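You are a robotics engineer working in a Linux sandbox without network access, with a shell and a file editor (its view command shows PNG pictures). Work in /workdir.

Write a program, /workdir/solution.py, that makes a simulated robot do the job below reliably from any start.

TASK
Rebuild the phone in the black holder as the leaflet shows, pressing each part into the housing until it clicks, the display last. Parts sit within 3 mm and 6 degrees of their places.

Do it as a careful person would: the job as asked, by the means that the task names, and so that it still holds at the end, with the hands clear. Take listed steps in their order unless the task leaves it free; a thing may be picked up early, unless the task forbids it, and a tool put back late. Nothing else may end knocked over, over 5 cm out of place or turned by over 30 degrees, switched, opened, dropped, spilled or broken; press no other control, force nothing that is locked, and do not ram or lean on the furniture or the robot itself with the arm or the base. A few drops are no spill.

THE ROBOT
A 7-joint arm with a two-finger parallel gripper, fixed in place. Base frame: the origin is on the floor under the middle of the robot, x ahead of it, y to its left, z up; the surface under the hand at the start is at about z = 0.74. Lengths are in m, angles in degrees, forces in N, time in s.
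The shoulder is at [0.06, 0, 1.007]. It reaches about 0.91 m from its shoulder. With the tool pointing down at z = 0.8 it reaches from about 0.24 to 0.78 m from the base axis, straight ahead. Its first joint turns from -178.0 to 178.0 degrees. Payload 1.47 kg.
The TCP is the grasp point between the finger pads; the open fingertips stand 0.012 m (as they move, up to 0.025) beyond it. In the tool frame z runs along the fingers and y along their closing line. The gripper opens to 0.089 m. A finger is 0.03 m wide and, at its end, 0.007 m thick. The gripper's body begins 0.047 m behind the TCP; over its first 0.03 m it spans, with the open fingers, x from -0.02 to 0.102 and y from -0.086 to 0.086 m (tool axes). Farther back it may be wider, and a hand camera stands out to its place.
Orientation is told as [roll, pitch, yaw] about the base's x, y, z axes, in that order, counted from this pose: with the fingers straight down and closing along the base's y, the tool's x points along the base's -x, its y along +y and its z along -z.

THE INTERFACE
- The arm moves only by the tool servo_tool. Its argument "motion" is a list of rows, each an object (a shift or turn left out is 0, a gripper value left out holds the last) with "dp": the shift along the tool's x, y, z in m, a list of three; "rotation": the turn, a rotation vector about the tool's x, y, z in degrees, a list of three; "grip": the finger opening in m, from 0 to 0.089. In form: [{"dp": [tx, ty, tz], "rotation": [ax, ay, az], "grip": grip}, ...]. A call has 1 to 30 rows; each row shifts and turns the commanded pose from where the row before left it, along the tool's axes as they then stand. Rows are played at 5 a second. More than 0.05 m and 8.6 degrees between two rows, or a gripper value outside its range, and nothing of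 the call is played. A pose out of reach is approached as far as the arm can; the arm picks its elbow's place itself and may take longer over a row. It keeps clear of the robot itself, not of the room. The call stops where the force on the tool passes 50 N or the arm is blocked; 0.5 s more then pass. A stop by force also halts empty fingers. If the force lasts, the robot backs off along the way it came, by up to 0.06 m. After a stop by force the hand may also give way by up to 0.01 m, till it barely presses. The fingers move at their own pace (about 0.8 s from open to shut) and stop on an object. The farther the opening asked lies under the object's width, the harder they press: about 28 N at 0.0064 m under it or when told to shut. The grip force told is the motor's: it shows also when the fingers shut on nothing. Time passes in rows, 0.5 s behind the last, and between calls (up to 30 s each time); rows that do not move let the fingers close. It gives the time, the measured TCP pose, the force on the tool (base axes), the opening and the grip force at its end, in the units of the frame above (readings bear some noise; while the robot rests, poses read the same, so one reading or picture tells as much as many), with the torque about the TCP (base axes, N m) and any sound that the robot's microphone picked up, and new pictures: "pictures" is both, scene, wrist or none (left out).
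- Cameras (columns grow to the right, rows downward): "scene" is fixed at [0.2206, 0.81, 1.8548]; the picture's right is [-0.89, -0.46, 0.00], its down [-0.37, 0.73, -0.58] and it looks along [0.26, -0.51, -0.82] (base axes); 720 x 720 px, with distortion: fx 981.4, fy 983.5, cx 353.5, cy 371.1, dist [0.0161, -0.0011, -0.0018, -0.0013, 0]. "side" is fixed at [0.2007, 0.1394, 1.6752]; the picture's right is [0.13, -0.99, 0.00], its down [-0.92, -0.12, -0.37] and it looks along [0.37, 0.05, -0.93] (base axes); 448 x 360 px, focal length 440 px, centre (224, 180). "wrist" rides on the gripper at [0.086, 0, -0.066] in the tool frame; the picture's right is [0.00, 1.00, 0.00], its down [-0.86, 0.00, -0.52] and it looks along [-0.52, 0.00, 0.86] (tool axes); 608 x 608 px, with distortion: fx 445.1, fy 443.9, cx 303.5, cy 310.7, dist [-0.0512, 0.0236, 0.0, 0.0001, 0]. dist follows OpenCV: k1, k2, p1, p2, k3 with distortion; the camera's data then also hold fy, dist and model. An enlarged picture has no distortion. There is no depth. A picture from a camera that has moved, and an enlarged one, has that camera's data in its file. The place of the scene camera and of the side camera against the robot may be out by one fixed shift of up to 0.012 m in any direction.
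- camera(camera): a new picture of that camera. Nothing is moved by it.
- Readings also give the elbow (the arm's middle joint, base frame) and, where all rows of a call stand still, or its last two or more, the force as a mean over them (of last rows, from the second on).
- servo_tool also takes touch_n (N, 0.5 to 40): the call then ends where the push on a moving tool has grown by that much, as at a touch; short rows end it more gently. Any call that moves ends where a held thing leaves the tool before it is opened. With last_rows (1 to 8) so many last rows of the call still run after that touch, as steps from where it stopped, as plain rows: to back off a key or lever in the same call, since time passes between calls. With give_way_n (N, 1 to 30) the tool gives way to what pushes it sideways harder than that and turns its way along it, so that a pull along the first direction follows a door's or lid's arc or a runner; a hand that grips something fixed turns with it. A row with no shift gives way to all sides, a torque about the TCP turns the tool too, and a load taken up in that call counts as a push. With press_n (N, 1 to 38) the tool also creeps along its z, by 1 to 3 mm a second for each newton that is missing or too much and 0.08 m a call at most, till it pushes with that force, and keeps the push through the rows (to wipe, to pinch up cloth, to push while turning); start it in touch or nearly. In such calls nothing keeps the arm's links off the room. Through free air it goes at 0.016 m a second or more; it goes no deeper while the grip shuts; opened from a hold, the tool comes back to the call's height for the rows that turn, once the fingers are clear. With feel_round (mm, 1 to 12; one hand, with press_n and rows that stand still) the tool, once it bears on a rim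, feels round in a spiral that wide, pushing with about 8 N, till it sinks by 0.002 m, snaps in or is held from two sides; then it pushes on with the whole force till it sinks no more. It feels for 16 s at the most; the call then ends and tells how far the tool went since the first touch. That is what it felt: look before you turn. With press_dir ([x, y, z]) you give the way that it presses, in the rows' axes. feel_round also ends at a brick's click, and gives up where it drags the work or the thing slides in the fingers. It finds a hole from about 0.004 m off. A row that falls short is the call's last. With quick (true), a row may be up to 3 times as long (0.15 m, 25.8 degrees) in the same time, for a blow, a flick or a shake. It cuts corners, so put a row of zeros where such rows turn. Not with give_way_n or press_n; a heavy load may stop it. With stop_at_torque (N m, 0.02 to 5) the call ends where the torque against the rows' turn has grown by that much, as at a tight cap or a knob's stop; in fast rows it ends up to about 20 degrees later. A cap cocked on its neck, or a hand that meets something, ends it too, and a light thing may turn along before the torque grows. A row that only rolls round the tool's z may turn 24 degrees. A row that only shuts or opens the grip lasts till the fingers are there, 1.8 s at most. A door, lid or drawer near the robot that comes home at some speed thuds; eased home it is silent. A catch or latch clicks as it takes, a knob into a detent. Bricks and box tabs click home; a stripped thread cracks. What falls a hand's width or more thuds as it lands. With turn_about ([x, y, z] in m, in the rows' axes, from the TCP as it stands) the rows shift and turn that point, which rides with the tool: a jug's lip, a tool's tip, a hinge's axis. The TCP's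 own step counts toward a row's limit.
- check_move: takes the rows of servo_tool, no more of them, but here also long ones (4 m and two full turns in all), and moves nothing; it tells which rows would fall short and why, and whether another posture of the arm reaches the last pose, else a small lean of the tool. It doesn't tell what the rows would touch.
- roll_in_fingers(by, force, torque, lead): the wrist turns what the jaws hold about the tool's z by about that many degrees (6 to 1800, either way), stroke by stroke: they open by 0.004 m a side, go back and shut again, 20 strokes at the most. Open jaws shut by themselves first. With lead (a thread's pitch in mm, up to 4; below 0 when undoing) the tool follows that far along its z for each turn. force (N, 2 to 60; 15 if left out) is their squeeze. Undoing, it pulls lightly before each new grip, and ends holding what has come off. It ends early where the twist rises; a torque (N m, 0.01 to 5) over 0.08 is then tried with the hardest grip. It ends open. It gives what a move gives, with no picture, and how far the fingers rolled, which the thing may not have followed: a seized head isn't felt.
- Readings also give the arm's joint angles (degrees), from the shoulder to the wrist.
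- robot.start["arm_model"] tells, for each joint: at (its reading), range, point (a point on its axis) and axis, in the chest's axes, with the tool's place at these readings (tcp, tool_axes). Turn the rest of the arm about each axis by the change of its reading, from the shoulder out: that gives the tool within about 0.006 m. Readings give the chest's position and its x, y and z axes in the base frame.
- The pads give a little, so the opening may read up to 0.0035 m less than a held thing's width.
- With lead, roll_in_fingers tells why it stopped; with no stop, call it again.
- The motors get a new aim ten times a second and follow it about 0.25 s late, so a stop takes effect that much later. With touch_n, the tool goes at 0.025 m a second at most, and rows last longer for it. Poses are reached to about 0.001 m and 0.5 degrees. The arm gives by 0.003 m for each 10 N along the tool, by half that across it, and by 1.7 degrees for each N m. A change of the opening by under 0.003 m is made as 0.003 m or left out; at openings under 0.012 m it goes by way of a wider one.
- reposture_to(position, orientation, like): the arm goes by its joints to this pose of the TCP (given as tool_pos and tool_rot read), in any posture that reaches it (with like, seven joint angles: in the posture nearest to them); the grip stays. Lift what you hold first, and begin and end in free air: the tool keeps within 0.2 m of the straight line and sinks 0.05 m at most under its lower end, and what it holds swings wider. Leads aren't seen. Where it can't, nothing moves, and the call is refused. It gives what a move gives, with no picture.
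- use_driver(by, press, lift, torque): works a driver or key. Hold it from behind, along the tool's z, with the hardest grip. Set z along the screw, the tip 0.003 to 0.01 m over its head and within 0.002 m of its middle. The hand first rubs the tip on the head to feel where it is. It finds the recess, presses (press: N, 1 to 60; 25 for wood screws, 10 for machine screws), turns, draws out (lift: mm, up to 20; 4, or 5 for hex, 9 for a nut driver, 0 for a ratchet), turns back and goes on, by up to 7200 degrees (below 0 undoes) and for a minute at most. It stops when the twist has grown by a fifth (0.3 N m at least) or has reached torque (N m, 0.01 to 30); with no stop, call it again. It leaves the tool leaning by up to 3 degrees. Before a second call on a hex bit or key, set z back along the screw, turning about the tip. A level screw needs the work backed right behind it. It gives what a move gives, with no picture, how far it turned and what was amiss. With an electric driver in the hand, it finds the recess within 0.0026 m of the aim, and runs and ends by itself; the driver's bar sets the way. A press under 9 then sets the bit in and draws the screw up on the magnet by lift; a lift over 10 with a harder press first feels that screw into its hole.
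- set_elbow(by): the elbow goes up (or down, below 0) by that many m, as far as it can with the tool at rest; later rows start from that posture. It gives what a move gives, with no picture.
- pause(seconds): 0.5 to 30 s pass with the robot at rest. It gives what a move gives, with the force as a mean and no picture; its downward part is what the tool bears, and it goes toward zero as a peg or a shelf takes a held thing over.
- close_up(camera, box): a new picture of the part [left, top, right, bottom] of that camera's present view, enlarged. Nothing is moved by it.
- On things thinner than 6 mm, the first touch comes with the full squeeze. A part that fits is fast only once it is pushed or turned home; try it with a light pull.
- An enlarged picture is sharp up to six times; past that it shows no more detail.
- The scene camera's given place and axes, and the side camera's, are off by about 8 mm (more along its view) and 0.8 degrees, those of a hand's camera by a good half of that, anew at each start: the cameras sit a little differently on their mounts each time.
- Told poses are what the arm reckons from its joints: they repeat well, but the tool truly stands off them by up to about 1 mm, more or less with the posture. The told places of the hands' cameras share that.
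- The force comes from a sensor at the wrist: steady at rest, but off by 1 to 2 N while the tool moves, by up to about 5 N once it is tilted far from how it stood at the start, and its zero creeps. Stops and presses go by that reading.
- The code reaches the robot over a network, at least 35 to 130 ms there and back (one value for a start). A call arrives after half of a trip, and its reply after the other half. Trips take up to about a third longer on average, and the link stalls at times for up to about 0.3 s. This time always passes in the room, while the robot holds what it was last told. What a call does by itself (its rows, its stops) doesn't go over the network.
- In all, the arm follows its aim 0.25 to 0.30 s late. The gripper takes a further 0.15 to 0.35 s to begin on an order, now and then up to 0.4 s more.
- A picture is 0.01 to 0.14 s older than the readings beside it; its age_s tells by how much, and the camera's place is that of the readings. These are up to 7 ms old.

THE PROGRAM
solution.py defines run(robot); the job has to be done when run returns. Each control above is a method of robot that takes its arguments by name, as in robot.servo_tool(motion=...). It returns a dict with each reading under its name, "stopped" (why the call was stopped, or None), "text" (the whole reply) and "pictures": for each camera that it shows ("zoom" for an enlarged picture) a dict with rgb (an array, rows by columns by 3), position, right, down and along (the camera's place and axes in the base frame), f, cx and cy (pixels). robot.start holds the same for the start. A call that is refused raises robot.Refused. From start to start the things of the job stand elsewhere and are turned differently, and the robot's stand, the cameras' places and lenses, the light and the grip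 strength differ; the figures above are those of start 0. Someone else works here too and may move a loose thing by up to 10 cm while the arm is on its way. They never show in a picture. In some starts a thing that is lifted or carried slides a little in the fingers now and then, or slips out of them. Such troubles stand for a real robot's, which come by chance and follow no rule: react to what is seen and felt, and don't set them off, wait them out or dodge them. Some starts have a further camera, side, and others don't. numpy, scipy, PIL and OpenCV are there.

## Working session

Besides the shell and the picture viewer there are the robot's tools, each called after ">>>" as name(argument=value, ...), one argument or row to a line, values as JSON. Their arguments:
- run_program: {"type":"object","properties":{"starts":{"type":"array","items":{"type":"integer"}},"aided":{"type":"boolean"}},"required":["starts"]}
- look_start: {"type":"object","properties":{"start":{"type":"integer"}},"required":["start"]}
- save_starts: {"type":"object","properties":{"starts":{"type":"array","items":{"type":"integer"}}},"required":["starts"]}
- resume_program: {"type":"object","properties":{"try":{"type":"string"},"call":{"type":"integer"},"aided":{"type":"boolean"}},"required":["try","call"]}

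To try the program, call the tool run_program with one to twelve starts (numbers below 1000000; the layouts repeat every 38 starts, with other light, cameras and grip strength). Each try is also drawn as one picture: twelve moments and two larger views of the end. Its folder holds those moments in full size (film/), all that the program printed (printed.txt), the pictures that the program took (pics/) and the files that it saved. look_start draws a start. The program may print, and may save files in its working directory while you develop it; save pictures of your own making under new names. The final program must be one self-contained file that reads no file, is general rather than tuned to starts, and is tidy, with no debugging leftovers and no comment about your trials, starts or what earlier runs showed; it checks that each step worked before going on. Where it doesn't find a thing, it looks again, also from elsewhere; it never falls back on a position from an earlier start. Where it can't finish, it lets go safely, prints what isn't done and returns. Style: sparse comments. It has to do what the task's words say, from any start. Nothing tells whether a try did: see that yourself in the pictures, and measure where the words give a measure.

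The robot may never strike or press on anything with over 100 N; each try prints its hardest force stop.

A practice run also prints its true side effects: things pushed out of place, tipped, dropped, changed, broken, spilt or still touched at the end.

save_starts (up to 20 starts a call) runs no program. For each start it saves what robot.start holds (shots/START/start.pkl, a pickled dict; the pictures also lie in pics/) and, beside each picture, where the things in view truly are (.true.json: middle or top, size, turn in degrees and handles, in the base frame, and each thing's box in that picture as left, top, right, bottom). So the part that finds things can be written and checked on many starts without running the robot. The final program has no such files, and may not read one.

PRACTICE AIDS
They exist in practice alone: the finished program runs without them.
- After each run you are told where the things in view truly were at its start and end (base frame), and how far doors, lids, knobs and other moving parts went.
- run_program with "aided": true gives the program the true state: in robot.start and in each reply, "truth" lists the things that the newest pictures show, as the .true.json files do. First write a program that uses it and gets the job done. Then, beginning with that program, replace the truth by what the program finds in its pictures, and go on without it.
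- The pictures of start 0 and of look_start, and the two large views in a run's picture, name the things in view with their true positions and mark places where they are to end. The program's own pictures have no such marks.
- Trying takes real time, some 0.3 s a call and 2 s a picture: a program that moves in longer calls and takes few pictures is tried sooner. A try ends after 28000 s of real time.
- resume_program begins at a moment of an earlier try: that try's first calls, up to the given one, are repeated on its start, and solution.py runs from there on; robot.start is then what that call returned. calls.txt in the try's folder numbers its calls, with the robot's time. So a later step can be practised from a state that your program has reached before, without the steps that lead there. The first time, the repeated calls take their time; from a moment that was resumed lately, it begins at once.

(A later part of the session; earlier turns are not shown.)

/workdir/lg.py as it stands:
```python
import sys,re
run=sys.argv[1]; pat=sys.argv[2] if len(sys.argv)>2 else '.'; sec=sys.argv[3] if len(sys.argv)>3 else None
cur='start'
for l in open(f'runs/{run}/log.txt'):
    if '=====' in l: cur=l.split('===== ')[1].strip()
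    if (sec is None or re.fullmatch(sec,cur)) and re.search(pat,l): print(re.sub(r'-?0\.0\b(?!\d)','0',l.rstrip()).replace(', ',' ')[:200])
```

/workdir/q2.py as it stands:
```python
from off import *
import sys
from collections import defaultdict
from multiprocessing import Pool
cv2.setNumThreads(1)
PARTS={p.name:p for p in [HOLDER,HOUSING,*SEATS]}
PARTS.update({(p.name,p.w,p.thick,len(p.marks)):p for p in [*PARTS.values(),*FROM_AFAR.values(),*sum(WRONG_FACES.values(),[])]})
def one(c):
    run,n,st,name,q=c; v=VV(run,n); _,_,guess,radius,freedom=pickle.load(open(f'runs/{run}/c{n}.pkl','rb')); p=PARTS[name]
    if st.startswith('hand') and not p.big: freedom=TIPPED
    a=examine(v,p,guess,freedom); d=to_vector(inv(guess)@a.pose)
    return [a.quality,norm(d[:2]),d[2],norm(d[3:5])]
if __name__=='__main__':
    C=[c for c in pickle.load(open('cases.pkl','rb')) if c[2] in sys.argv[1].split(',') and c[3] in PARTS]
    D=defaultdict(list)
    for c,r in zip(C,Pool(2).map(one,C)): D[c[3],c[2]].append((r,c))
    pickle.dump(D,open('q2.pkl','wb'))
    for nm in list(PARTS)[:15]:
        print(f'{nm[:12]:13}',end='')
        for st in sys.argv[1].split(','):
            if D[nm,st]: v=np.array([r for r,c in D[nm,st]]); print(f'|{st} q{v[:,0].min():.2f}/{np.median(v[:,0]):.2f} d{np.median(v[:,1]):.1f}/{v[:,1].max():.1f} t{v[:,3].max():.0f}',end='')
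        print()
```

```bash
cd /workdir && cat src/f_job.py
```

```text
# ---------------------------------------------------------------- grasps

# facing: where the hand camera points, in the part's frame; offset: along that way; pitch: the lean about the
# closing line; roll: the share of the part's sideways tilt that the hand follows; slack: the spare opening.
Style = namedtuple("Style", "facing offset pitch roll slack")
Grasp = namedtuple("Grasp", "style tool width opening slant")

DEPTH = 4.3  # how far the fingertips pass a part's top
STEEP = 60  # the greatest pitch
PROUD = 1.3  # how far a part stands out before it clicks
# These are pressed with the fingertips along the phone, the others across it, clear of the holder's posts.
LENGTHWISE = (HOUSING, BOARD, BATTERY, SHIELD, DISPLAY)


def grasp_at(part, pose, style):
    width = part.w if style.facing % 180 else part.h
    frame = pose @ turn(z=style.facing)
    ahead, side = frame[:3, 0], frame[:3, 1]
    slope = np.degrees(np.arcsin(side[2]))
    axes = turn(z=heading(side) - 90) @ turn(x=180 + style.roll * slope) @ turn(y=style.pitch)
    slant = np.arcsin(axes[:3, 2] @ ahead)
    # A slanted pad bears near its lower corner only.
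    lead = np.sign(slant) * min(FINGER, 1 / max(np.tan(abs(slant)), 0.01)) - 1.5 * np.sin(slant)
    corner = apply(inv(axes) @ frame, lattice([style.offset - lead], [-width / 2, width / 2], [part.thick - DEPTH]))
    sides = apply(inv(axes) @ frame, lattice([style.offset], [-width / 2, width / 2], [0, part.thick]))[:, 1]
    width = np.ptp(sides)
    tool = axes @ shift(corner[:, 0].mean() + FINGER * np.sign(slant), sides.mean(), corner[:, 2].max() - tip_length(width))
    return Grasp(style, tool, width, min(width + style.slack, 88.8), slant)


def bite(grasp, short):
    """How much of the pads meets the part if the fingers stop this much short; slanted pads reach lower."""
    return DEPTH - max(short, 0) - 1.9 * np.cos(grasp.slant) ** 2


def least_bite(part):
    return -2.0 if part.thin else -0.5


def seating(bench, part, hold, width, sink):
    """The cost and the turn of the easiest way to lay a part that is held so into its place."""
    options = []
    for yaw in range(0, 360, part.period or 90):
        tool = bench.seat(part) @ turn(z=yaw) @ hold
        along = abs(tool[:3, 1] @ bench.holder[:3, 0]) > 0.7
        cost = strain(tool) + 3 * bench.overhang(tool, width + 25) + 2 * max(sink(fingertips(tool, width, 4)), 0)
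        options.append((cost + 3 * (along != (part in LENGTHWISE)) + 2 * (yaw > 0), yaw))
    return min(options)


def parking_cost(part):
    return 80 if part.thin else 30


def plan_grasp(bench, part, failed, direct):
    """The best way to take the part; direct asks for one that needs no new grip to fit it or to turn it over."""
    pose, options = bench.places[part], []
    for facing in (0, 90, 180, 270):
        length, width = (part.h, part.w) if facing % 180 else (part.w, part.h)
        end = max(length / 2 - 4, 0) * (part.period > 0)
        offsets = np.linspace(-27, 27, 7) if length > 70 else {-end, 0, end}
        rolls = (1, 0.5, 0) if tilt_of(pose) > 4 else [1]
        for style in itertools.product([facing] * (width < 84), offsets, range(-42, STEEP + 1, 6), rolls, (10, 5)):
            style = Style(*style)
            cost = (0.15 if length > 70 else 1) * abs(style.offset + end * part.overturned)
            cost += 0.3 * abs(style.pitch) + 6 * (1 - style.roll) + 3 * (style.slack < 10) + 4 * (width > 70)
            cost += sum(40 / (1 + abs(style.offset - f.offset) / 10 + abs(style.pitch - f.pitch) / 30) for f in failed if f.facing == facing)
            options.append((cost, style))
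    sink, sink_at_seat = bench.relief(pose, part), bench.relief(bench.seat(part), part)
    best = np.inf, None
    for cost, style in sorted(options):
        if cost >= best[0]:
            break
        grasp = grasp_at(part, pose, style)
        body = apply(grasp.tool, BODY)[:, 2].min()
        cost += strain(grasp.tool) + 0.15 * bench.overhang(grasp.tool, grasp.opening) + 5 * max(bench.table + 26 - body, 0)
        eye = apply(inv(pose) @ grasp.tool, bench.camera[:3, 3])
        cost += 100 * max(0.5 - eye[2] / norm(eye), 0)
        if cost < best[0]:
            short = max(sink(fingertips(grasp.tool, grasp.width, grasp.opening - grasp.width)), 0)
            cost += 6 * short + 25 * max(1.5 - bite(grasp, short), 0) + 100 * (bite(grasp, short) < least_bite(part))
            if part.overturned:
                cost += 2 * parking_cost(part) * (style.pitch < STEEP or part.big and grasp.width < 70)
            elif direct and cost < best[0]:
                straight = seating(bench, part, inv(pose) @ shift(z=short) @ grasp.tool, grasp.width, sink_at_seat)[0]
                cost += min(straight if style.roll == 1 else np.inf, parking_cost(part))
            best = min(best, (cost, style))
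    log("plan", part, best, to_vector(pose))  #DEV
    return grasp_at(part, pose, best[1])


def plan_shove(bench, part, chance):
    """The pose of the shut fingers and the stroke that push a hemmed-in part to where it can be gripped."""
    pose, options = bench.places[part], []
    sink = bench.relief(pose, part, 220)
    underside = apply(pose, lattice(np.linspace(-0.45, 0.45, 9) * part.w, np.linspace(-0.48, 0.48, 15) * part.h, [0]))
    styles = [Style(90, offset, 0, 1, 10) for offset in (-27, 0, 27)] if part.big else [Style(facing, 0, 0, 1, 10) for facing in (0, 90)]
    fallen = lying(*pose[:2, 3], underside[:, 2].min(), yaw_of(pose))
    grasps = [grasp_at(part, at, style) for at in (pose, fallen) for style in styles]
    grips = [fingertips(grasp.tool, grasp.width, 14) for grasp in grasps]
    for facing, yaw, side in itertools.product(range(0, 360, 90), range(0, 360, 90), (0, -0.15, 0.15)):
        length, width = (part.h, part.w) if facing % 180 else (part.w, part.h)
        frame = level(pose @ turn(z=facing) @ shift(-length / 2, side * width, part.thick))
        tool = frame @ lying(-10 if yaw % 180 else -18, 0, tip_length(0) - 4, yaw) @ turn(x=180)
        short = max(sink(fingertips(tool, 0, 3)) + 1, 0)
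        tool = shift(z=short) @ tool
        first = 3 * short + 30 * max(short - 2.5, 0) + 40 * abs(side) + strain(tool) + bench.overhang(tool, 0) + chance.uniform(0, 8)
        swept = np.r_[underside + [0, 0, max(sink(underside), 0)], fingertips(tool, 0)]
        for slant in (0, -12, 12):
            blocked = 0
            for distance in range(10, 131, 10):
                stroke = distance * (frame @ turn(z=slant))[:3, 0]
                blocked = max(blocked, sink(swept + stroke) - 1)
                drop = [0, 0, min(sink(underside + stroke), 0)]
                cramp = max(min(sink(tips + stroke + drop) for tips in grips), 0)
                cost = first + 15 * blocked + 12 * min(cramp, 6) + 0.15 * distance + 0.4 * abs(slant)
                options.append((cost + bench.remoteness(pose[:3, 3] + stroke), tool, stroke))
    log("shove", part, to_vector(pose), [(o[0], to_vector(inv(level(pose)) @ o[1])[:3], o[2] @ pose[:3, :3]) for o in sorted(options, key=lambda o: o[0])[:1]])  #DEV
    return min(options, key=lambda option: option[0])[1:]


# ---------------------------------------------------------------- the job

class Job:
    def __init__(self, robot):
        self.robot = robot
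        self.hand = Hand(robot)
        self.bench = Bench(robot, self.hand)
        self.held = self.width = self.hold = None
        self.failed, self.misses, self.clicks, self.misplaced = [], 0, 0, False

    # ------------------------------------------------------------ taking and carrying

    def held_pose(self):
        return self.hand.pose @ inv(self.hold)

    def mark_let_go(self):
        part, pose = self.held, level(self.held_pose())
        self.bench.places[part] = lying(*pose[:2, 3], self.bench.floor(part, pose), yaw_of(pose))
        self.held, self.misplaced = None, False

    def check_hold(self):
        part = self.held
        if self.hand.opening < self.width - 2.5 or self.hand.squeeze < 1:
            self.mark_let_go()
            if not self.at_seat(part, 3):
                self.bench.lose(part)
            raise Trouble(f"the {part} slipped out")

    def at_seat(self, part, within):
        bench = self.bench
        return not part.overturned and norm(bench.places[part][:2, 3] - bench.seat(part)[:2, 3]) < within

    def carry(self, goal):
        try:
            self.bench.go(goal, load=self.held.corners(inv(self.hold)))
        finally:
            self.check_hold()

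    def release(self, slack):
        self.mark_let_go()
        self.hand.grip(self.width + slack)
        self.hand.rise(12, 6)

    def find_height(self, part, pose, style):
        """Corrects the height of a part that lies flat: by touch if it is small and free (None if it isn't felt), else by what it lies on."""
        hand, bench = self.hand, self.bench
        floor = bench.floor(part, pose)
        if not part.big:
            tool = grasp_at(part, pose, style).tool
            tool = shift(z=max(pose[2, 3], floor) + part.thick - lowest(tool, 0)) @ tool
            tips = fingertips(tool, 0, 2)
            if (bench.ground(tips, part) - floor <= tips[:, 2] - tips[:, 2].min() + part.thick / 2).all():
                hand.settle(shift(z=8) @ tool, 2, 2, grip=0)
                touched = hand.feel_down(16)
                felt = hand.tip - part.thick
                log("touch", felt - pose[2, 3], felt - floor)  #DEV
                hand.rise(6)
                return bench.lens.at_height(level(pose), felt) if touched and felt > floor - 3 else None
        return bench.lens.at_height(level(pose), floor) if -6 < pose[2, 3] - floor < 3 else pose

    def shove(self, part):
        hand, bench = self.hand, self.bench
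        tool, stroke = plan_shove(bench, part, hand.chance)
        way = stroke / norm(stroke)
        self.failed, self.misses = [], 0
        bench.go(shift(z=10) @ tool, grip=0)
        if hand.feel_down(10 + 2 * part.thin) and not part.thin:
            hand.rise(1)
        hand.move(shift(*way * min(norm(stroke) + 6, 48)) @ hand.aim, 4, touch_n=6)
        log("shoved", hand.pose[:3, 3] - tool[:3, 3], stroke, hand.stopped)  #DEV
        bench.places[part] = shift(*hand.pose[:2, 3] - tool[:2, 3]) @ bench.places[part]
        hand.move(shift(*-4 * way) @ shift(z=4) @ hand.aim)

    def approach(self, part, direct):
        """Stands over the part, checks that it is still there, and returns the grasp to use."""
        hand, bench = self.hand, self.bench
        grasp = plan_grasp(bench, part, self.failed, direct)
        self.failed.append(grasp.style)
        bench.go(shift(z=29) @ grasp.tool, grip=grasp.opening + 20)
        pose = bench.sight(part, bench.places[part], 15, least=0.5)
        if pose is not None and tilt_of(pose) < (1.5 if part.big else 5):
            pose = self.find_height(part, pose, grasp.style)
        if pose is None or not bench.could_lie(part, pose):
            bench.lose(part)
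            raise Trouble(f"the {part} is not where it was seen")
        bench.places[part] = pose
        grasp = plan_grasp(bench, part, self.failed[:-1], direct)
        self.failed[-1] = grasp.style
        short = bench.relief(pose, part)(fingertips(grasp.tool, grasp.width, 4))
        if bite(grasp, short) < least_bite(part) + 1.5 * self.misses:
            self.shove(part)
            raise Trouble(f"the {part} had to be pushed into the open")
        if gap(hand.aim, grasp.tool)[1] > 8 or norm(hand.aim[:2, 3] - grasp.tool[:2, 3]) > 10:
            bench.go(shift(z=25) @ grasp.tool, grip=grasp.opening)
        return grasp

    def pick(self, part, direct=True):
        """Lifts the part. Returns the pitch of the grasp and whether the part sits squarely in the fingers."""
        hand, bench = self.hand, self.bench
        grasp = self.approach(part, direct)
        pose = bench.places[part]
        flat = not part.big and tilt_of(pose) < 5
        hand.settle(shift(*10.5 * pose[:3, 2]) @ grasp.tool, grip=grasp.opening)
        hand.grip(grasp.opening)
        seen = bench.sight(part, pose, 4, LEVEL if flat else FREE)
        if seen is None or gap(seen, pose)[0] > 7:
            raise Trouble(f"the {part} is no longer where it was")
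        pose = bench.places[part] = seen
        grasp = grasp_at(part, pose, grasp.style)
        hand.settle(shift(*7.5 * pose[:3, 2]) @ grasp.tool, 0.7, 2)
        self.misses += 1
        if hand.move(grasp.tool, 1, touch_n=2.5):
            hand.settle(grasp.tool, 0.6, 0.6)
        purchase = bite(grasp, hand.pose[2, 3] - grasp.tool[2, 3])
        log("depth", DEPTH - hand.pose[2, 3] + grasp.tool[2, 3], purchase, hand.force)  #DEV
        if purchase < -1:
            raise Trouble(f"something is in the fingers' way at the {part}")
        if purchase < 1.5:
            hand.play([shift(z=-1) @ hand.aim] * 2)
        hand.grip(grasp.width - 3)
        if part.big and purchase > 1.5:
            hand.grip(grasp.width - 6.2)
        self.held, self.width, self.hold = part, grasp.width, inv(pose) @ hand.pose
        hand.rise(15, 6)
        if not part.overturned and part is not BATTERY and tilt_of(pose) < 5 and pose[2, 3] > bench.floor(part, pose) + 4:
            bench.pedestals.append(Block(level(pose), part.w - 3, part.h - 3))
        self.check_hold()
        self.failed, self.misses = self.failed[:-1], 0
        del bench.places[part]
        self.look_in_hand()
        return grasp.style.pitch, flat or part.big and grasp.style.roll == 1

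    def look_in_hand(self):
        part, guess = self.held, self.held_pose()
        pose = self.bench.sight(part, guess, *((8, FREE, 0.55) if part.big else (4, TIPPED, 0.45)))
        if pose is not None:
            if not part.big and gap(guess, pose)[1] < 25:
                # A small part rights itself as it is set down.
                pose = shift(*(pose - guess)[:3] @ [0, 0, part.thick / 2, 1]) @ guess
            self.hold = inv(pose) @ self.hand.pose

    def lay_aside(self, attitude):
        """Sets the held part down on a clear patch of the table, tilted by attitude and if possible turned as in the phone."""
        hand, bench, part = self.hand, self.bench, self.held
        hold = attitude @ self.hold
        hold = shift(z=-min(part.corners(attitude)[:, 2].min(), lowest(hold, self.width))) @ hold
        spot = bench.clear_patch(max(part.radius + 5, 55))
        goals = {yaw: lying(*spot, yaw_of(bench.holder) + yaw) @ hold for yaw in range(-180, 180, 15)}

        def cost(yaw):
            body = apply(goals[yaw], BODY)
            return strain(goals[yaw]) + (yaw / 60) ** 2 + 5 * max((bench.ground(body) + 8 - body[:, 2]).max(), 0)

        self.carry(shift(z=22) @ goals[min(goals, key=cost)])
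        touched = hand.feel_down(28, 3)
        self.check_hold()
        if not touched:
            raise Trouble(f"there was nothing to lay the {part} on")
        pose = self.held_pose()
        self.release(6)
        return pose

    def park(self):
        # The fingers are to be level, even if the part is not square in them.
        closing = self.hold[:3, 1]
        self.lay_aside(turn(*np.degrees(np.cross(closing, closing * [1, 1, 0]))))

    def turn_over(self):
        """Gives the held part a quarter turn, sets it down, and tips it on if it then stands on an edge."""
        hand, bench, part = self.hand, self.bench, self.held
        corners = part.corners(self.lay_aside(turn(*-90 * self.hold[:3, 1])))
        bench.lose(part)
        height = np.ptp(corners[:, 2])
        if height > 8:
            frame = lying(*corners.mean(0)[:2], bench.table + height - 2.5 + tip_length(0), heading(hand.pose[:3, 0]))
            tool = min((frame @ lying(-18, 0, 0, yaw) @ turn(x=180) for yaw in (-90, 90)), key=strain)
            bench.go(tool, grip=0)
            hand.move(shift(*(10 + 0.8 * height) * frame[:3, 0]) @ tool, 3, touch_n=4)
            hand.rise(10)

    # ------------------------------------------------------------ fitting

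    def watch_phone(self):
        """Finds the phone anew, or the holder while that is empty."""
        bench = self.bench
        model, guess = (HOLDER, bench.holder) if bench.phone is None else (assembly(bench.fitted), bench.phone)
        view = bench.look(model.corners(guess, 5))
        view.hide(self.held.corners(self.held_pose(), 1))
        fit = max((fit_pose([view], model, guess, RAISED, reach) for reach in (1.2, 3)), key=lambda f: f.agreement)
        log("phone", to_vector(inv(guess) @ fit.pose), fit.agreement, fit.visible)  #DEV
        if fit.agreement > 0.5 and bench.phone is None:
            bench.holder = fit.pose
        elif fit.agreement > 0.5:
            bench.phone = fit.pose

    def lay_in(self):
        hand, bench, part = self.hand, self.bench, self.held
        posts = bench.holder[2, 3] + POST_HEIGHT
        hover = max(8.5 if part is HOUSING else 6, posts + 2 - lowest(bench.seat(part) @ self.hold, self.width))
        self.carry(shift(z=hover + 2) @ bench.seat(part) @ self.hold)
        if part is not DISPLAY:
            self.watch_phone()
        for attempt in range(6):
            self.look_in_hand()
            off = to_vector(inv(bench.seat(part)) @ self.held_pose())
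            log("over", off)  #DEV
            if attempt and norm(off[:2]) + np.radians(abs(off[5])) * part.radius < 0.55:
                break
            hand.settle(shift(z=hover) @ bench.seat(part) @ self.hold, 0.35)
            self.check_hold()
        hand.feel_down(hover + 3)
        self.check_hold()
        log("put", to_vector(inv(bench.seat(part)) @ self.held_pose()))  #DEV
        self.release(4)

    def facing(self, part):
        return 90 if part in LENGTHWISE else 180 * (abs(yaw_of(inv(self.bench.phone) @ self.hand.pose)) > 90)

    def square_up(self, part):
        """Straightens a part that lies askew in its place by closing the fingers on it."""
        hand, bench = self.hand, self.bench
        grasp = grasp_at(part, bench.seat(part) @ shift(z=PROUD), Style(self.facing(part), 0, 0, 1, 7))
        if gap(hand.aim, grasp.tool)[1] > 10:
            bench.go(shift(z=20) @ grasp.tool)
        hand.settle(shift(z=9) @ grasp.tool, 0.4, grip=grasp.opening)
        hand.feel_down(9)
        hand.grip(grasp.width - 2)
        log("squared", hand.pose[2, 3] - grasp.tool[2, 3], hand.opening, hand.squeeze)  #DEV
        hand.grip(grasp.width + 4)
        hand.rise(12, 6)

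    def make_fast(self, part, squarings=2):
        """Checks that a part lies in its place and presses it home. Returns whether that worked."""
        bench = self.bench
        seat = bench.seat(part) @ shift(z=0 if part is HOUSING else PROUD)
        pose = bench.sight(part, seat, 8, FREE if part.big else LEVEL, 0.5 if part.marks else 0.8)
        if pose is None:
            # A small dark part may be there all the same.
            return not part.big and self.press(part)
        bench.places[part] = pose
        off = inv(seat) @ bench.lens.at_height(pose, seat[2, 3])
        askew = abs(wrap(yaw_of(off), part.period)) if part.period else 0
        if part is HOUSING:
            return max(norm(off[:2, 3]), pose[2, 3] - seat[2, 3], askew, tilt_of(off)) < 2.2
        if norm(off[:2, 3]) > 2.5 or max(askew, tilt_of(off)) > (4 if part.big else 12):
            return False
        if part.thin and askew > 4.5 - squarings and self.hand.clicks == self.clicks:
            self.square_up(part)
            return squarings > 0 and self.make_fast(part, squarings - 1)
        return self.press(part)

    def press(self, part):
        """Presses on the part's place with shut fingers. Returns whether the part has clicked."""
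        hand, bench = self.hand, self.bench
        tool = bench.seat(part) @ lying(-3.7 * (part in (LINK, COVER)), 0, part.thick + tip_length(0), self.facing(part)) @ turn(x=180)
        if gap(hand.aim, tool)[1] > 10:
            bench.go(shift(z=20) @ tool, grip=0)
        hand.settle(shift(z=9) @ tool, grip=0)
        hand.grip(0)
        if hand.feel_down(12) and hand.pose[2, 3] < tool[2, 3] + PROUD + 2:
            log("felt", hand.pose[2, 3] - tool[2, 3])  #DEV
            hand.push(42 if part is DISPLAY else 27, lambda: hand.clicks > self.clicks)
        hand.settle(shift(z=18) @ tool, 2, 2)
        return hand.clicks > self.clicks

    def install(self, part):
        """One attempt at a part. Returns whether it is in."""
        bench = self.bench
        face = bench.locate(part)
        if face is not part:
            if self.pick(face)[0] == STEEP and (self.width > 70 or not face.big):
                self.turn_over()
            else:
                self.park()
            return False
        if self.misplaced or not self.at_seat(part, 8):
            square = self.pick(part)[1]
            cost, yaw = seating(bench, part, self.hold, self.width, bench.relief(bench.seat(part), part))
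            if not square or cost > parking_cost(part):
                self.park()
                return False
            self.hold = turn(z=yaw) @ self.hold
            self.lay_in()
        self.misplaced = not self.make_fast(part)
        if self.misplaced:
            log("TROUBLE misplaced")  #DEV
            print(f"Trying again: the {part} did not go in.")
            return False
        pose = bench.places.pop(part)
        if part is HOUSING:
            bench.phone = level(pose)
        else:
            bench.fitted.append(part)
        return True

    def clear_battery(self):
        """Takes the battery aside if it lies on or next to the holder or another part."""
        bench = self.bench
        battery = bench.locate(BATTERY)
        others = [block_of(HOLDER, bench.holder), *bench.unnamed]
        others += [block_of(part, pose) for part, pose in bench.places.items() if part is not battery]
        points = grid_on(bench.places[battery], battery.w, battery.h, 0.25)
        if len(bench.places) <= len(SEATS) or min(beyond(block, points).min() for block in others) < 22:
            self.pick(battery, direct=False)
            self.park()
        return True

    # ------------------------------------------------------------ the whole

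    def let_go(self):
        if self.held:
            self.hand.feel_down(80, 3)
            self.release(6)
        self.hand.rise(15)
        self.hand.grip(self.hand.opening + 15)

    def persist(self, step, *args):
        self.failed, self.misses, self.clicks, self.misplaced = [], 0, self.hand.clicks, False
        self.bench.hint, self.bench.tried = None, []
        patience = 20
        while patience > 0:
            patience -= 1
            try:
                if step(*args):
                    return
            except (Trouble, self.robot.Refused) as trouble:
                print(f"Trying again: {trouble}.")
                log("TROUBLE", trouble)  #DEV
                if "nowhere" in str(trouble) and patience < 15: raise  #DEV
                patience -= 5 * isinstance(trouble, Lost)
                self.let_go()
        raise Trouble("a step kept failing")

    def rebuild(self):
        self.bench.survey()
        checkpoint(self, "survey")  #DEV
        self.persist(self.clear_battery)
        for part in [HOUSING, *SEATS]:
            checkpoint(self, part.name)  #DEV
            self.persist(self.install, part)

    def withdraw(self):
        self.let_go()
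        self.hand.move(shift(z=100) @ self.bench.drawn_back(self.hand.aim, self.hand.opening), touch_n=8)


def run(robot):
    job = Job(robot)
    for step in (job.rebuild, job.withdraw):
        try:
            step()
        except (Trouble, robot.Refused) as trouble:
            print(f"Stopped: {trouble}.")
    left = [HOUSING] * (job.bench.phone is None) + [part for part in SEATS if part not in job.bench.fitted]
    print(f"Not fitted: {', '.join(map(str, left))}." if left else "The phone is rebuilt.")
```

```bash
cd /workdir && cat x3.py; cat build.py; cat devlog.py; python lg.py 037_start8 . start | cut -c1-260 | head -120
```

```text
def experiment(job):
    h, b = job.hand, job.bench
    real = Job.press; lay = Job.lay_in; rng = np.random.default_rng()
    def seen(part):
        seat = b.seat(part) @ shift(z=PROUD); p = b.sight(part, seat, 8, LEVEL, 0.5)
        return None if p is None else to_vector(inv(seat) @ p)[[0, 1, 5]]
    def press(self, part):
        for i in range(5):
            if h.clicks > job.clicks: log('SQ clicked'); break
            keep = b.phone; s = b.seat(part); b.phone = s @ lying(0, 0, 0, rng.choice([-1, 1]) * rng.uniform(5, 9)) @ inv(s) @ keep
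            job.square_up(part); b.phone = keep; a = seen(part)
            job.square_up(part); log('SQ', part, a, seen(part))
        return real(self, part)
    Job.press = press
    for part in (LINK, SHIELD, BRACKET, COVER):
        job.persist(job.install, part); h.grip(40); log('SQ final', seen(part))
"""build.py final | build.py [stop=NAME] [state=RUN:NAME] [exp=FILE]"""
import sys,glob,base64,zlib,pickle,re
src=''.join(open(f).read() for f in sorted(glob.glob('src/*.py')))
if sys.argv[1:]==['final']:
    out=''.join(l for l in src.splitlines(True) if '#DEV' not in l)
else:
    o=dict(a.split('=') for a in sys.argv[1:]); st=''
    if 'state' in o:
        r,n=o['state'].split(':'); raw=open(f'runs/{r}/state_{n}.pkl','rb').read(); st=base64.b64encode(zlib.compress(raw)).decode(); print('resume call',pickle.loads(raw)['n'])
    out=src+open('devlog.py').read()+f"STOP_AT={o.get('stop','').replace('_',' ')!r}\nSTATE={st!r}\n"+(open(o['exp']).read() if 'exp' in o else '')
compile(out,'solution.py','exec'); open('solution.py','w').write(out)

# ---- development only
import pickle, base64, zlib, traceback, os
np.set_printoptions(precision=2, suppress=True, linewidth=250, legacy='1.25')
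_LOG = open('log.txt', 'w', buffering=1); _CALLS = open('moves.txt', 'w', buffering=1)
_S = dict(t=0, n=0, pic=0, truth={})
def _r(a):
    if isinstance(a, (float, np.floating)): return round(float(a), 2)
    if isinstance(a, (list, tuple)): return [_r(x) for x in a]
    if isinstance(a, np.ndarray): return _r(a.tolist())
    if isinstance(a, dict): return {k: _r(v) for k, v in a.items()}
    return a
def log(*a): print(f"[{_S['t']:.0f} c{_S['n']} p{_S['pic']}]", *map(_r, a), file=_LOG)
def log_reply(h, r):
    _S['t'] = r['time_s']
    print(f"[{_S['t']} c{_S['n']}]", h.pose[:3, 3], 'tip', round(h.tip, 2), 'tw', round(twist_of(h.pose)), 'F', h.force, 'g', round(h.opening, 1), r['finger_force'], np.round(h.joints).astype(int), r.get('heard', ''), (r['stopped'] or '')[:70], file=_CALLS)
def log_view(v, r):
    _S['pic'] += 1
    d = {k: x for k, x in v.__dict__.items() if k not in ('rgb', 'blurred', 'clear')}
    d['jpg'] = cv2.imencode('.jpg', np.uint8(v.rgb), [cv2.IMWRITE_JPEG_QUALITY, 97, cv2.IMWRITE_JPEG_SAMPLING_FACTOR, cv2.IMWRITE_JPEG_SAMPLING_FACTOR_444])[1]; d['mask'] = cv2.imencode('.png', v.clear)[1]
    d['truth'] = r.get('truth')
    pickle.dump(d, open(f"v{_S['pic']}.pkl", 'wb'))
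def log_case(*a):
    if not os.path.exists(f"c{_S['pic']}.pkl"): pickle.dump(a, open(f"c{_S['pic']}.pkl", 'wb'))
class _Counting:
    def __init__(s, robot): s._r = robot; s.start = robot.start; s.Refused = robot.Refused
    def __getattr__(s, name):
        f = getattr(s._r, name)
        def call(**k):
            _S['n'] += 1
            return f(**k)
        return call
class _Stop(Exception): pass
_ALL = {p.name: p for p in [HOUSING, *SEATS]}
def checkpoint(job, name):
    b = job.bench
    st = {k: v for k, v in b.__dict__.items() if k not in ('robot', 'hand', 'lens', 'overview', 'unknown', 'places', 'fitted', 'trays', 'pedestals', 'unnamed')}
    st.update(trays=[tuple(t) for t in b.trays], blocks=[tuple(t) for t in b.pedestals], unnamed=[tuple(t) for t in b.unnamed], places={p.name: v for p, v in b.places.items() if p.name in _ALL}, fitted=[p.name for p in b.fitted],
              lens={k: getattr(b.lens, k) for k in ('f', 'centre', 'dist')}, aim=job.hand.aim, n=_S['n'], name=name,
              overview=dict({k: getattr(b.overview, k) for k in ('f', 'centre', 'dist', 'pose')}, jpg=cv2.imencode('.jpg', np.uint8(b.overview.rgb))[1]))
    pickle.dump(st, open('state_' + name.replace(' ', '_') + '.pkl', 'wb'))
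    log('=====', name)
    if name == STOP_AT: raise _Stop()
def _restore(robot):
    st = pickle.loads(zlib.decompress(base64.b64decode(STATE)))
    def view(d):
        v = View.__new__(View); v.__dict__.update(d); v.blurred = {}
        v.rgb = np.float32(cv2.imdecode(d['jpg'], 1)) if 'jpg' in d else np.zeros((608, 608, 3), np.float32); v.clear = np.ones((608, 608), np.uint8); return v
    robot.start['pictures'] = {'wrist': dict(rgb=np.zeros((608, 608, 3)), position=[0, 0, 0], right=[1, 0, 0], down=[0, 1, 0], along=[0, 0, 1], f=1, cx=0, cy=0)}
    job = Job(robot); _S['n'] = st.pop('n'); job.hand.aim = st.pop('aim'); name = st.pop('name')
    st.update(trays=[Block(*t) for t in st['trays']], pedestals=[Block(*t) for t in st.pop('blocks')], unnamed=[Block(*t) for t in st.get('unnamed', [])], places={_ALL[k]: v for k, v in st['places'].items()}, fitted=[_ALL[k] for k in st['fitted']], lens=view(st['lens']), overview=view(st['overview']))
    job.bench.__dict__.update(st); job.bench.chart()
    return job, name
_run = run
def run(robot):
    robot = _Counting(robot)
    try:
        if not STATE: return _run(robot)
        job, name = _restore(robot)
        if 'experiment' in globals(): return experiment(job)
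        if name == 'survey': job.persist(job.clear_battery); name = 'housing'
        names = list(_ALL)
        for n in names[names.index(name):]:
            checkpoint(job, n); job.persist(job.install, _ALL[n])
    except _Stop: pass
    except Exception:
        log('CRASH', traceback.format_exc()); print('CRASH',traceback.format_exc()[-150:])
[530 c389 p0] plan display link [6.61 [180 0 6 1 10]] [515.0 419.45 749.48 0 0 -100.1]
[535 c393 p1] sight display link [[1.0 [0.37 -0.04 2.61 0 0 0.13]]]
[539 c395 p1] touch 0.34 7.52
[540 c396 p1] plan display link [6.61 [180 0 6 1 10]] [514.96 419.33 752.43 0 0 -99.97]
[543 c399 p2] sight display link [[0.99 [-0.11 -0.02 0 0 0 0.08]]]
[549 c403 p2] depth 4.53 2.42 [-0.77 -1.04 1.12]
[552 c406 p3] sight display link [[0.75 [0.92 -0.28 0.04 3.27 -0.44 0.02]]]
[558 c410 p4] phone [-0.52 0.42 -0.58 0 0 0.35] 0.96 0.6
[558 c411 p5] sight display link [[0.74 [-0.28 0.35 -0.02 3.32 -0.72 0.02]]]
[558 c411 p5] over [0.5 -0.01 9.59 0.3 0 -0.27]
[560 c413 p6] sight display link [[0.73 [0.43 -0.2 0 3.18 -0.68 0.09]]]
[560 c413 p6] over [0.62 -0.17 7.49 0.3 0 -0.27]
[561 c415 p7] sight display link [[0.73 [-0.39 0.22 -0.08 3.47 -0.5 0.09]]]
[561 c415 p7] over [-0.26 0.32 6.7 -0.2 0.2 0.19]
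[563 c416 p7] put [-0.46 0.42 4.6 -0.2 0.2 0.19]
[566 c419 p8] sight display link [[1.0 [0.17 0.62 0 0 0 13.08]]]
[566 c419 p8] TROUBLE misplaced
[566 c419 p8] plan display link [22.61 [180 3.5 24 1 5]] [691.0 223.65 759.86 0 0 -76.68]
[572 c424 p9] sight display link [[1.0 [-0.43 -0.15 0.09 0 0 -0.21]]]
[576 c426 p9] touch -0.24 1.15
[577 c427 p9] plan display link [19.63 [180 0 18 1 5]] [690.77 223.94 759.7 0 0 -76.89]
[580 c430 p10] sight display link [[1.0 [0.02 0.13 0 0 0 0.33]]]
[583 c432 p10] depth 0.32 -1.4 [-1.3 -0.8 2.2]
[583 c432 p10] TROUBLE something is in the fingers' way at the display link
[586 c434 p10] plan display link [24.95 [0 -3.5 30 1 10]] [690.9 223.95 759.7 0 0 -76.56]
[597 c439 p11] sight display link [[0.77 [0.46 0.17 -1.13 0 0 -0.61]]]
[601 c441 p11] touch 0.74 0.76
[602 c442 p11] plan display link [30.41 [0 -3.5 36 1 5]] [691.19 223.34 759.31 0 0 -77.17]
[604 c445 p12] sight display link [[1.0 [-0.05 0.24 0 0 0 0.73]]]
[609 c448 p12] depth 0.01 -1.23 [-1.1 -0.5 1.6]
[609 c448 p12] TROUBLE something is in the fingers' way at the display link
[612 c450 p12] plan display link [48.79 [180 3.5 42 1 5]] [691.41 223.44 759.31 0 0 -76.44]
[624 c456 p13] sight display link [[0.85 [-0.54 -0.54 1.13 0 0 -0.31]]]
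[629 c458 p13] touch -1.01 0.87
[630 c459 p13] plan display link [45.32 [180 3.5 42 1 10]] [690.76 223.7 759.43 0 0 -76.74]
[632 c462 p14] sight display link [[1.0 [-0.02 0.09 0 0 0 0.02]]]
[636 c464 p14] depth 0.8 -0.25 [-1.1 -0.7 1.6]
[644 c467 p14] TROUBLE the display link slipped out
[652 c473 p16] sight display link [[1.0 [0.01 0.11 -0.59 0 0 -5.67]]]
[652 c473 p16] found display link 2 [690.26 223.64 757.96 0 0 -65.62]
[652 c474 p17] sight display link [[1.0 [0.39 -0.25 0.06 -3.26 -4.37 23.91]]]
[652 c474 p17] TROUBLE misplaced
[652 c474 p17] plan display link [54.2 [0 0 54 1 5]] [690.13 223.43 759.92 -5.65 -0.84 -65.78]
[660 c477 p18] sight display link [[1.0 [0.38 -0.01 -0.7 0 0 0.26]]]
[660 c477 p18] plan display link [70.73 [0 0 54 1 5]] [690.25 223.01 759.25 -5.65 -0.82 -65.52]
[660 c477 p18] shove display link [690.25 223.01 759.25 -5.65 -0.82 -65.52] [[143.4 [2.19 14.63 26.31] [24.38 -117.08 -9.87]]]
[678 c483 p18] shoved [-38.47 -28.1 -0.66] [-96.71 -71.05 0] None
[679 c484 p18] TROUBLE the display link had to be pushed into the open
[682 c486 p18] plan display link [8.97 [180 0 -12 1 10]] [651.78 194.91 759.25 -5.65 -0.82 -65.52]
[686 c490 p19] sight display link [[0.01 [0.17 0 0.17 0 0 -0.03]]]
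[686 c490 p19] TROUBLE the display link is not where it was seen
[695 c496 p21] sight display link [[1.0 [-0.19 0.29 -1.24 0 0 -2.61]]]
[695 c496 p21] found display link 2 [690.45 223.06 757.32 0 0 -82.57]
[695 c496 p21] plan display link [88.12 [180 0 54 1 5]] [690.45 223.06 757.32 0 0 -82.57]
[704 c501 p22] sight display link [[1.0 [-0.22 -0.4 0.48 0 0 -0.25]]]
[708 c503 p22] touch 1.27 0.51
[709 c504 p22] plan display link [36.53 [0 0 30 1 5]] [690.07 223.16 759.07 0 0 -82.81]
[724 c512 p23] sight display link [[1.0 [0.45 0.24 0 0 0 0.36]]]
[728 c514 p23] depth -0.32 -1.75 [-0.8 -0.6 2.4]
[728 c514 p23] TROUBLE something is in the fingers' way at the display link
[732 c516 p23] plan display link [42.78 [180 0 48 1 5]] [690.37 222.74 759.07 0 0 -82.45]
[743 c521 p24] sight display link [[1.0 [-0.61 -0.39 -1.87 0 0 -0.02]]]
[747 c523 p24] touch 2.1 0.75
[748 c524 p24] plan display link [40.3 [180 0 36 1 5]] [689.97 223.35 759.3 0 0 -82.47]
[756 c530 p25] sight display link [[1.0 [-0.18 0.31 0 0 0 -0.28]]]
[759 c532 p25] depth -0.2 -1.44 [-0.7 -0.8 2.4]
[759 c532 p25] TROUBLE something is in the fingers' way at the display link
[762 c534 p25] plan display link [53.83 [0 -3.5 -12 1 5]] [690.26 223.57 759.3 0 0 -82.75]
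[770 c538 p26] sight display link [[1.0 [0.15 0.68 -0.11 0 0 0.09]]]
[774 c540 p26] touch -0.11 0.52
[775 c541 p26] plan display link [91.37 [180 3.5 54 1 10]] [690.95 223.62 759.07 0 0 -82.66]
[788 c547 p27] sight display link [[1.0 [0.04 -0.28 0 0 0 -0.17]]]
[791 c549 p27] depth 0.7 0.04 [-1.0 -0.8 2.3]
[795 c553 p28] sight display link [[0.8 [0.44 0.05 0.25 -0.7 0.83 0.77]]]
[798 c556 p29] phone [0.42 0 0.22 0 0 -0.24] 0.98 0.57
[798 c557 p30] sight display link [[0.81 [-0.17 -0.03 0.18 -0.31 0.59 0.91]]]
[798 c557 p30] over [-0.66 -0.45 7.74 0.06 0.1 0.39]
[806 c564 p31] sight display link [[0.8 [0.05 -0.2 0.15 -0.47 0.28 -0.28]]]
[806 c564 p31] over [-0.11 -0.06 5.87 -0.24 -0.1 0.19]
[809 c565 p31] put [0.19 0.05 0.87 -0.24 -0.1 0.09]
[812 c568 p32] sight display link [[1.0 [0.16 0.05 0 0 0 0.1]]]
[812 c568 p32] SQ clicked
[822 c574 p32] felt 0.42
[822 c574 p32] push [0.32 0.35 0 -0.1 0.05 0] [-0.2 -1.1 2.0] True
[826 c578 p33] sight display link [[1.0 [-0.74 0.12 0 0 0 0.08]]]
[826 c578 p33] SQ final [-0.74 0.12 0.08]
[826 c578 p33] plan shield can [7.92 [90 0 0 1 10]] [510.61 364.75 752.04 0 0 -91.08]
[832 c582 p34] sight shield can [[1.0 [-0.2 -0.25 0.47 0 0 0.08]]]
[837 c584 p34] touch 0.19 7.8
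[838 c585 p34] plan shield can [7.92 [90 0 0 1 10]] [510.52 364.95 752.7 0 0 -91.0]
[840 c588 p35] sight shield can [[1.0 [0.02 -0.02 0 0 0 -0.01]]]
[845 c591 p35] depth 4.56 2.4 [-0.3 -1.2 1.36]
[848 c594 p36] sight shield can [[0.96 [-0.88 -1.81 0.99 0.43 13.76 0.12]]]
[853 c598 p37] phone [-0.08 0.22 -0.21 0 0 -0.01] 0.88 0.6
[853 c599 p38] sight shield can [[0.96 [-0.51 0.63 0.64 0.81 13.82 0.14]]]
[853 c599 p38] over [0.22 0.5 10.69 0.1 -0.2 -0.11]
[859 c604 p39] sight shield can [[0.97 [0.06 0.44 0.38 0.91 13.76 0.16]]]
[859 c604 p39] over [0.04 0.28 7.73 0 0.2 -0.31]
[861 c605 p39] put [-0.06 0.78 6.03 0 0.2 -0.31]
[864 c608 p40] sight shield can [[0.1 [1.31 -0.51 0 0 0 7.76]] [0.15 [3.15 -5.52 0 0 0 -11.72]] [0.14 [3.17 -5.47 0 0 0 -11.97]]]
[870 c611 p40] squared 3.57 14.0 0.1
[873 c614 p41] sight shield can [[0.12 [1.15 0.09 0 0 0 11.54]] [0.13 [-5.9 -6.81 0 0 0 -12.94]] [0.12 [3.05 -5.51 0 0 0 -12.2]]]
[881 c618 p41] squared 3.37 12.0 0.3
[884 c621 p42] sight shield can [[0.09 [-1.27 1.01 0 0 0 -9.61]] [0.14 [2.08 -6.72 0 0 0 -10.39]] [0.13 [2.09 -6.71 0 0 0 -10.57]]]
[884 c621 p42] SQ shield can None None
[900 c631 p42] squared 3.57 13.6 0.1
[903 c634 p43] sight shield can [[0.09 [0.32 2.26 0 0 0 1.33]] [0.05 [-1.06 -4.47 0 0 0 -10.02]] [0.05 [-1.54 -4.69 0 0 0 -15.67]]]
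[912 c639 p43] squared 3.37 13.6 0.2
[915 c642 p44] sight shield can [[0.1 [1.49 -1.04 0 0 0 5.35]] [0.17 [3.05 -5.34 0 0 0 -9.98]] [0.16 [3.03 -5.35 0 0 0 -9.89]]]
[915 c642 p44] SQ shield can None None
[921 c645 p44] squared 3.27 13.6 0
[924 c648 p45] sight shield can [[0.18 [0.25 3.31 0 0 0 -8.31]] [0.13 [-6.01 -8.7 0 0 0 -10.24]] [0.16 [-6.01 -8.66 0 0 0 -10.2]]]
[930 c651 p45] squared 3.27 13.6 0
[933 c654 p46] sight shield can [[0.09 [-0.25 1.4 0 0 0 -5.71]] [0.13 [-5.07 -3.27 0 0 0 -8.62]] [0.1 [-3.72 -2.56 0 0 0 -16.93]]]
[933 c654 p46] SQ shield can None None
[938 c657 p46] squared 3.47 13.6 0.1
[941 c660 p47] sight shield can [[0.08 [-0.42 1.84 0 0 0 -5.74]] [0.15 [2.81 -7.02 0 0 0 -5.89]] [0.15 [2.81 -7.03 0 0 0 -5.88]]]
[950 c665 p47] squared 3.07 13.6 0
[953 c668 p48] sight shield can [[0.08 [0.47 0.91 0 0 0 -0.46]] [0.13 [-5.16 -4.84 0 0 0 -3.63]] [0.12 [3.7 -4.07 0 0 0 -10.93]]]
[953 c668 p48] SQ shield can None NoneTraceback (most recent call last):
  File "/workdir/lg.py", line 6, in <module>
    if (sec is None or re.fullmatch(sec,cur)) and re.search(pat,l): print(re.sub(r'-?0\.0\b(?!\d)','0',l.rstrip()).replace(', ',' ')[:200])
                                                                    ~~~~~^^^^^^^^^^^^^^^^^^^^^^^^^^^^^^^^^^^^^^^^^^^^^^^^^^^^^^^^^^^^^^^^^^
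BrokenPipeError: [Errno 32] Broken pipe
```

```bash
cd /workdir && cat q5.py; cat t3.py; cat sm.py; cat lg.py; cat mo.py; cat ed.py; df -h . | tail -1; du -sh runs
```

```text
# q5.py RUN n ... : redo sight on saved cases and draw
from q2 import *
import off
ims=[]
for a in sys.argv[1:]:
    if '_' in a: run=a; continue
    v=VV(run,a)
    try: c=pickle.load(open(f'runs/{run}/c{a}.pkl','rb'))
    except Exception: c=['none']
    im=(255*(v.rgb/255)**.75).astype(np.uint8)
    if c[0]=='sight':
        _,nm,guess,radius,freedom=c; p=PARTS[nm]; found=[examine(v,p,guess,freedom)]
        if found[0].quality<.7 and radius>4: found+=[examine(v,p,h.pose,freedom) for h in candidates(v,p,level(guess),radius,2)]
        s=max(found,key=lambda f:f.quality); print(run,a,nm,round(s.quality,2),to_vector(inv(guess)@s.pose)); im=draw(v,p,s.pose)
    elif c[0]=='scan':
        for nm in c[1]:
            for h in candidates(v,PARTS[nm],c[2],c[3],4):
                u=tuple(v.project(h.pose[:3,3]).astype(int)); cv2.circle(im,u,16,(255,0,255),1); cv2.putText(im,f'{h.quality:.2f}',(u[0]+16,u[1]),0,.7,(255,0,255),2)
    cv2.putText(im,run[4:]+' '+a,(5,25),0,.9,(255,0,0),2); ims.append(im)
k=500 if len(ims)<=2 else 380 if len(ims)<=8 else 300
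montage([cv2.resize(i,(k,k),interpolation=cv2.INTER_AREA) for i in ims],min(len(ims),4 if len(ims)<=8 else 6),'m.png')
from q2 import *
def one(c):
    run,n,st,name,q=c; v=VV(run,n); _,_,guess,radius,freedom=pickle.load(open(f'runs/{run}/c{n}.pkl','rb')); p=PARTS[name]
    a=examine(v,p,guess,freedom).pose
    f=fit_pose([v],p,a,FREE); f=fit_pose([v],p,f.pose,FREE); d=to_vector(inv(guess)@f.pose); l=to_vector(inv(guess)@a)
    e=apply(inv(guess),v.pose[:3,3]); e=e[:2]/norm(e[:2]); s=np.array([-e[1],e[0]])
    return dict(z=d[2],x=d[:2]@e,y=d[:2]@s,lx=l[:2]@e,ly=l[:2]@s,roll=d[3:5]@e,pitch=d[3:5]@s,yaw=l[5],ag=f.agreement)
if __name__=='__main__':
    C=[c for c in pickle.load(open('cases.pkl','rb')) if c[2] in ('second','hand','laid') and c[3] in PARTS and not PARTS[c[3]].big]
    D=defaultdict(dict)
    for c,r in zip(C,Pool(2).map(one,C)): D[c[3],c[0]].setdefault(c[2],r)
    pickle.dump(D,open('t3.pkl','wb'))
    for nm in sorted({k[0] for k in D}):
        R=[v for k,v in D.items() if k[0]==nm and len(v)==3]; g=lambda s,k:np.array([r[s][k] for r in R])
        print(nm); np.set_printoptions(precision=1)
        for s,k in (('second','z'),('hand','z'),('hand','lx'),('laid','lx'),('hand','roll'),('laid','ly'),('laid','yaw')): print(f'  {s:6} {k:5}',' '.join(f'{x:5.1f}' for x in g(s,k)))
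import sys,re,glob
# one line per part that had more than the injected trouble
for d in sorted(glob.glob(f'runs/{sys.argv[1]}*')):
    cur='start'; S={cur:[]}
    for l in open(d+'/log.txt'):
        m=re.match(r'\[\d+ c\d+ p(\d+)\] (.*)',l)
        if not m: continue
        p,w=m.groups()
        if w.startswith('====='): cur=w[6:]; S[cur]=[]
        elif w.startswith('INJECT'): S[cur].append('INJ')
        elif w.startswith('found over'): S[cur].append(p+':back'+re.search(r' ([\d.]+) \[',w)[1])
        elif w.startswith(('TROUBLE','FAILED','CRASH')):
            t=w.replace('TROUBLE ','').replace(cur,'').replace('overturned','o')
            t=re.sub(r'\s+',' ',re.sub(r'\b(the|is|it|was|out|something|in)\b','',t)).strip()[:24]
            if not (S[cur][-1:]==['INJ'] and t=='slipped'): S[cur].append(p+':'+t)
            else: S[cur][-1]='inj'
    for k,v in S.items():
        if v and v!=['inj']: print(d[9:],k,'|',', '.join(g[0]+(f' x{len(g)}' if len(g)>1 else '') for g in [list(g) for _,g in __import__('itertools').groupby(v,lambda x:x.split(':')[-1])]).replace("fingers' way at",'way').replace('not where seen','gone'))
import sys,re
run=sys.argv[1]; pat=sys.argv[2] if len(sys.argv)>2 else '.'; sec=sys.argv[3] if len(sys.argv)>3 else None
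cur='start'
for l in open(f'runs/{run}/log.txt'):
    if '=====' in l: cur=l.split('===== ')[1].strip()
    if (sec is None or re.fullmatch(sec,cur)) and re.search(pat,l): print(re.sub(r'-?0\.0\b(?!\d)','0',l.rstrip()).replace(', ',' ')[:200])
import sys,re
run=sys.argv[1]; R=[tuple(map(int,a.split('-'))) for a in sys.argv[2:]]
for m in open(f'runs/{run}/moves.txt'):
    k=int(re.search(r' c(\d+)',m)[1])
    if any(a<=k<=b for a,b in R): print(re.sub(r'stopped in row \d+: ','',re.sub(r'\s+',' ',m))[:140])
import glob
def rep(a,b,count=1):
    hits=[f for f in sorted(glob.glob('/workdir/src/*.py'))+['/workdir/devlog.py'] if a in open(f).read()]
    assert len(hits)==1,(hits,a)
    p=open(hits[0]).read(); assert count==0 or p.count(a)==count,(p.count(a),a)
    open(hits[0],'w').write(p.replace(a,b))
def cut(a,b,new):
    hits=[f for f in sorted(glob.glob('/workdir/src/*.py')) if a in open(f).read()]
    assert len(hits)==1,(hits,a)
    p=open(hits[0]).read(); assert p.count(a)==1,a; i=p.index(a); j=p.index(b,i+1) if b else len(p)
    open(hits[0],'w').write(p[:i]+new+p[j:])
/dev/vda        252G  8.2G   74G  10% /
6.5G	runs
```

```bash
cd /workdir && python q5.py 037_start8 3 7 8 36 39 40 41 42; python mo.py 037_start8 403-406 413-418 591-594 602-611
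```

```text
037_start8 3 ('display link', 15, 2, 1) 0.75 [ 0.92 -0.28  0.04  3.28 -0.44  0.02]
037_start8 7 ('display link', 15, 2, 1) 0.73 [-0.39  0.22 -0.08  3.46 -0.51  0.08]
037_start8 8 ('display link', 15, 2, 1) 1.0 [ 0.17  0.62 -0.    0.   -0.   13.08]
037_start8 36 ('shield can', 16, 2.6, 8) 0.95 [-0.88 -1.8   1.    0.44 13.76  0.12]
037_start8 39 ('shield can', 16, 2.6, 8) 0.97 [ 0.06  0.44  0.38  0.91 13.76  0.16]
037_start8 40 ('shield can', 16, 2.6, 8) 0.13 [  3.21  -5.54   0.    -0.     0.   -12.14]
037_start8 41 ('shield can', 16, 2.6, 8) 0.17 [ -5.58  -5.83   0.    -0.     0.   -11.38]
037_start8 42 ('shield can', 16, 2.6, 8) 0.14 [  2.09  -6.71   0.    -0.     0.   -10.55]
[549.1 c403] [515.2 422. 775.6] tip 749.63 tw 37 F [-0.77 -1.04 1.12] g 18.8 0.0 [ 25 41 20 95 -15 41 -30] 
[551.3 c404] [515.3 422. 775.6] tip 749.8 tw 37 F [-0.75 -1.04 1.14] g 9.2 11.1 [ 24 41 21 95 -15 41 -30] 
[552.5 c405] [515. 421.8 790.4] tip 764.6 tw 37 F [-0.8 -0.9 1. ] g 9.2 10.6 [ 24 40 21 95 -14 43 -30] 
[561.0 c414] [690.8 227.2 788.5] tip 762.7 tw 71 F [-0.73 -0.62 1.13] g 9.2 10.7 [ 4 52 22 74 -13 55 -66] 
[563.0 c416] [690.9 227.4 786.4] tip 760.6 tw 71 F [-0.6 -0.7 1.9] g 9.2 10.6 [ 4 52 21 74 -13 55 -66] the force on the tool changed by as m
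[564.4 c417] [690.8 227.4 786.6] tip 760.71 tw 71 F [-0.76 -0.91 1.81] g 12.4 0.1 [ 4 52 21 74 -13 55 -66] 
[565.6 c418] [690.6 226.9 798.2] tip 772.29 tw 71 F [-0.8 -0.8 1. ] g 12.4 0.1 [ 4 51 22 74 -13 56 -66] 
[845.3 c591] [510.8 365.4 775.2] tip 750.9 tw -40 F [-0.3 -1.2 1.36] g 26.0 0.1 [ 55 37 -19 101 16 45 30] 
[846.9 c592] [510.8 364.9 775.4] tip 750.89 tw -40 F [-0.37 -1.54 1.56] g 16.0 10.6 [ 55 37 -19 101 16 45 30] 
[848.2 c593] [510.8 365.1 790.4] tip 765.89 tw -40 F [-0.3 -0.9 1.2] g 16.0 10.5 [ 56 35 -19 101 15 47 30] 
[857.8 c602] [655.4 222.1 787.3] tip 762.79 tw -20 F [-0.29 -1.02 1.28] g 16.0 10.5 [ 34 46 -18 84 16 54 11] 
[859.2 c603] [655.9 222.8 787.1] tip 762.59 tw -21 F [-0.13 -1.1 1.33] g 16.0 10.3 [ 34 46 -18 83 16 54 12] 
[860.8 c605] [656.4 222.9 785.4] tip 760.89 tw -21 F [-0.1 -1.1 1.6] g 16.0 10.1 [ 34 46 -18 83 16 54 12] the force on the tool changed by a
[862.4 c606] [656.4 222.9 785.4] tip 760.84 tw -21 F [-0.27 -1.03 1.54] g 20.0 0.1 [ 34 46 -18 83 16 54 12] 
[863.7 c607] [656. 222.8 797.5] tip 772.94 tw -21 F [-0.3 -1.1 1.2] g 20.0 0.1 [ 34 45 -19 83 16 55 12] 
[865.6 c609] [654.7 223.3 792. ] tip 767.57 tw -27 F [-0.29 -1.12 1.3 ] g 23.2 0.0 [ 35 45 -20 83 17 54 18] 
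[868.2 c610] [655.2 223.4 786.2] tip 761.81 tw -27 F [-0.4 -1.2 2. ] g 23.2 0.1 [ 35 46 -19 83 17 54 18] the force on the tool changed by as
[869.8 c611] [655.2 223.4 786.2] tip 761.76 tw -27 F [-0.14 -1.24 1.58] g 14.0 0.1 [ 35 46 -19 83 17 54 18] 
```

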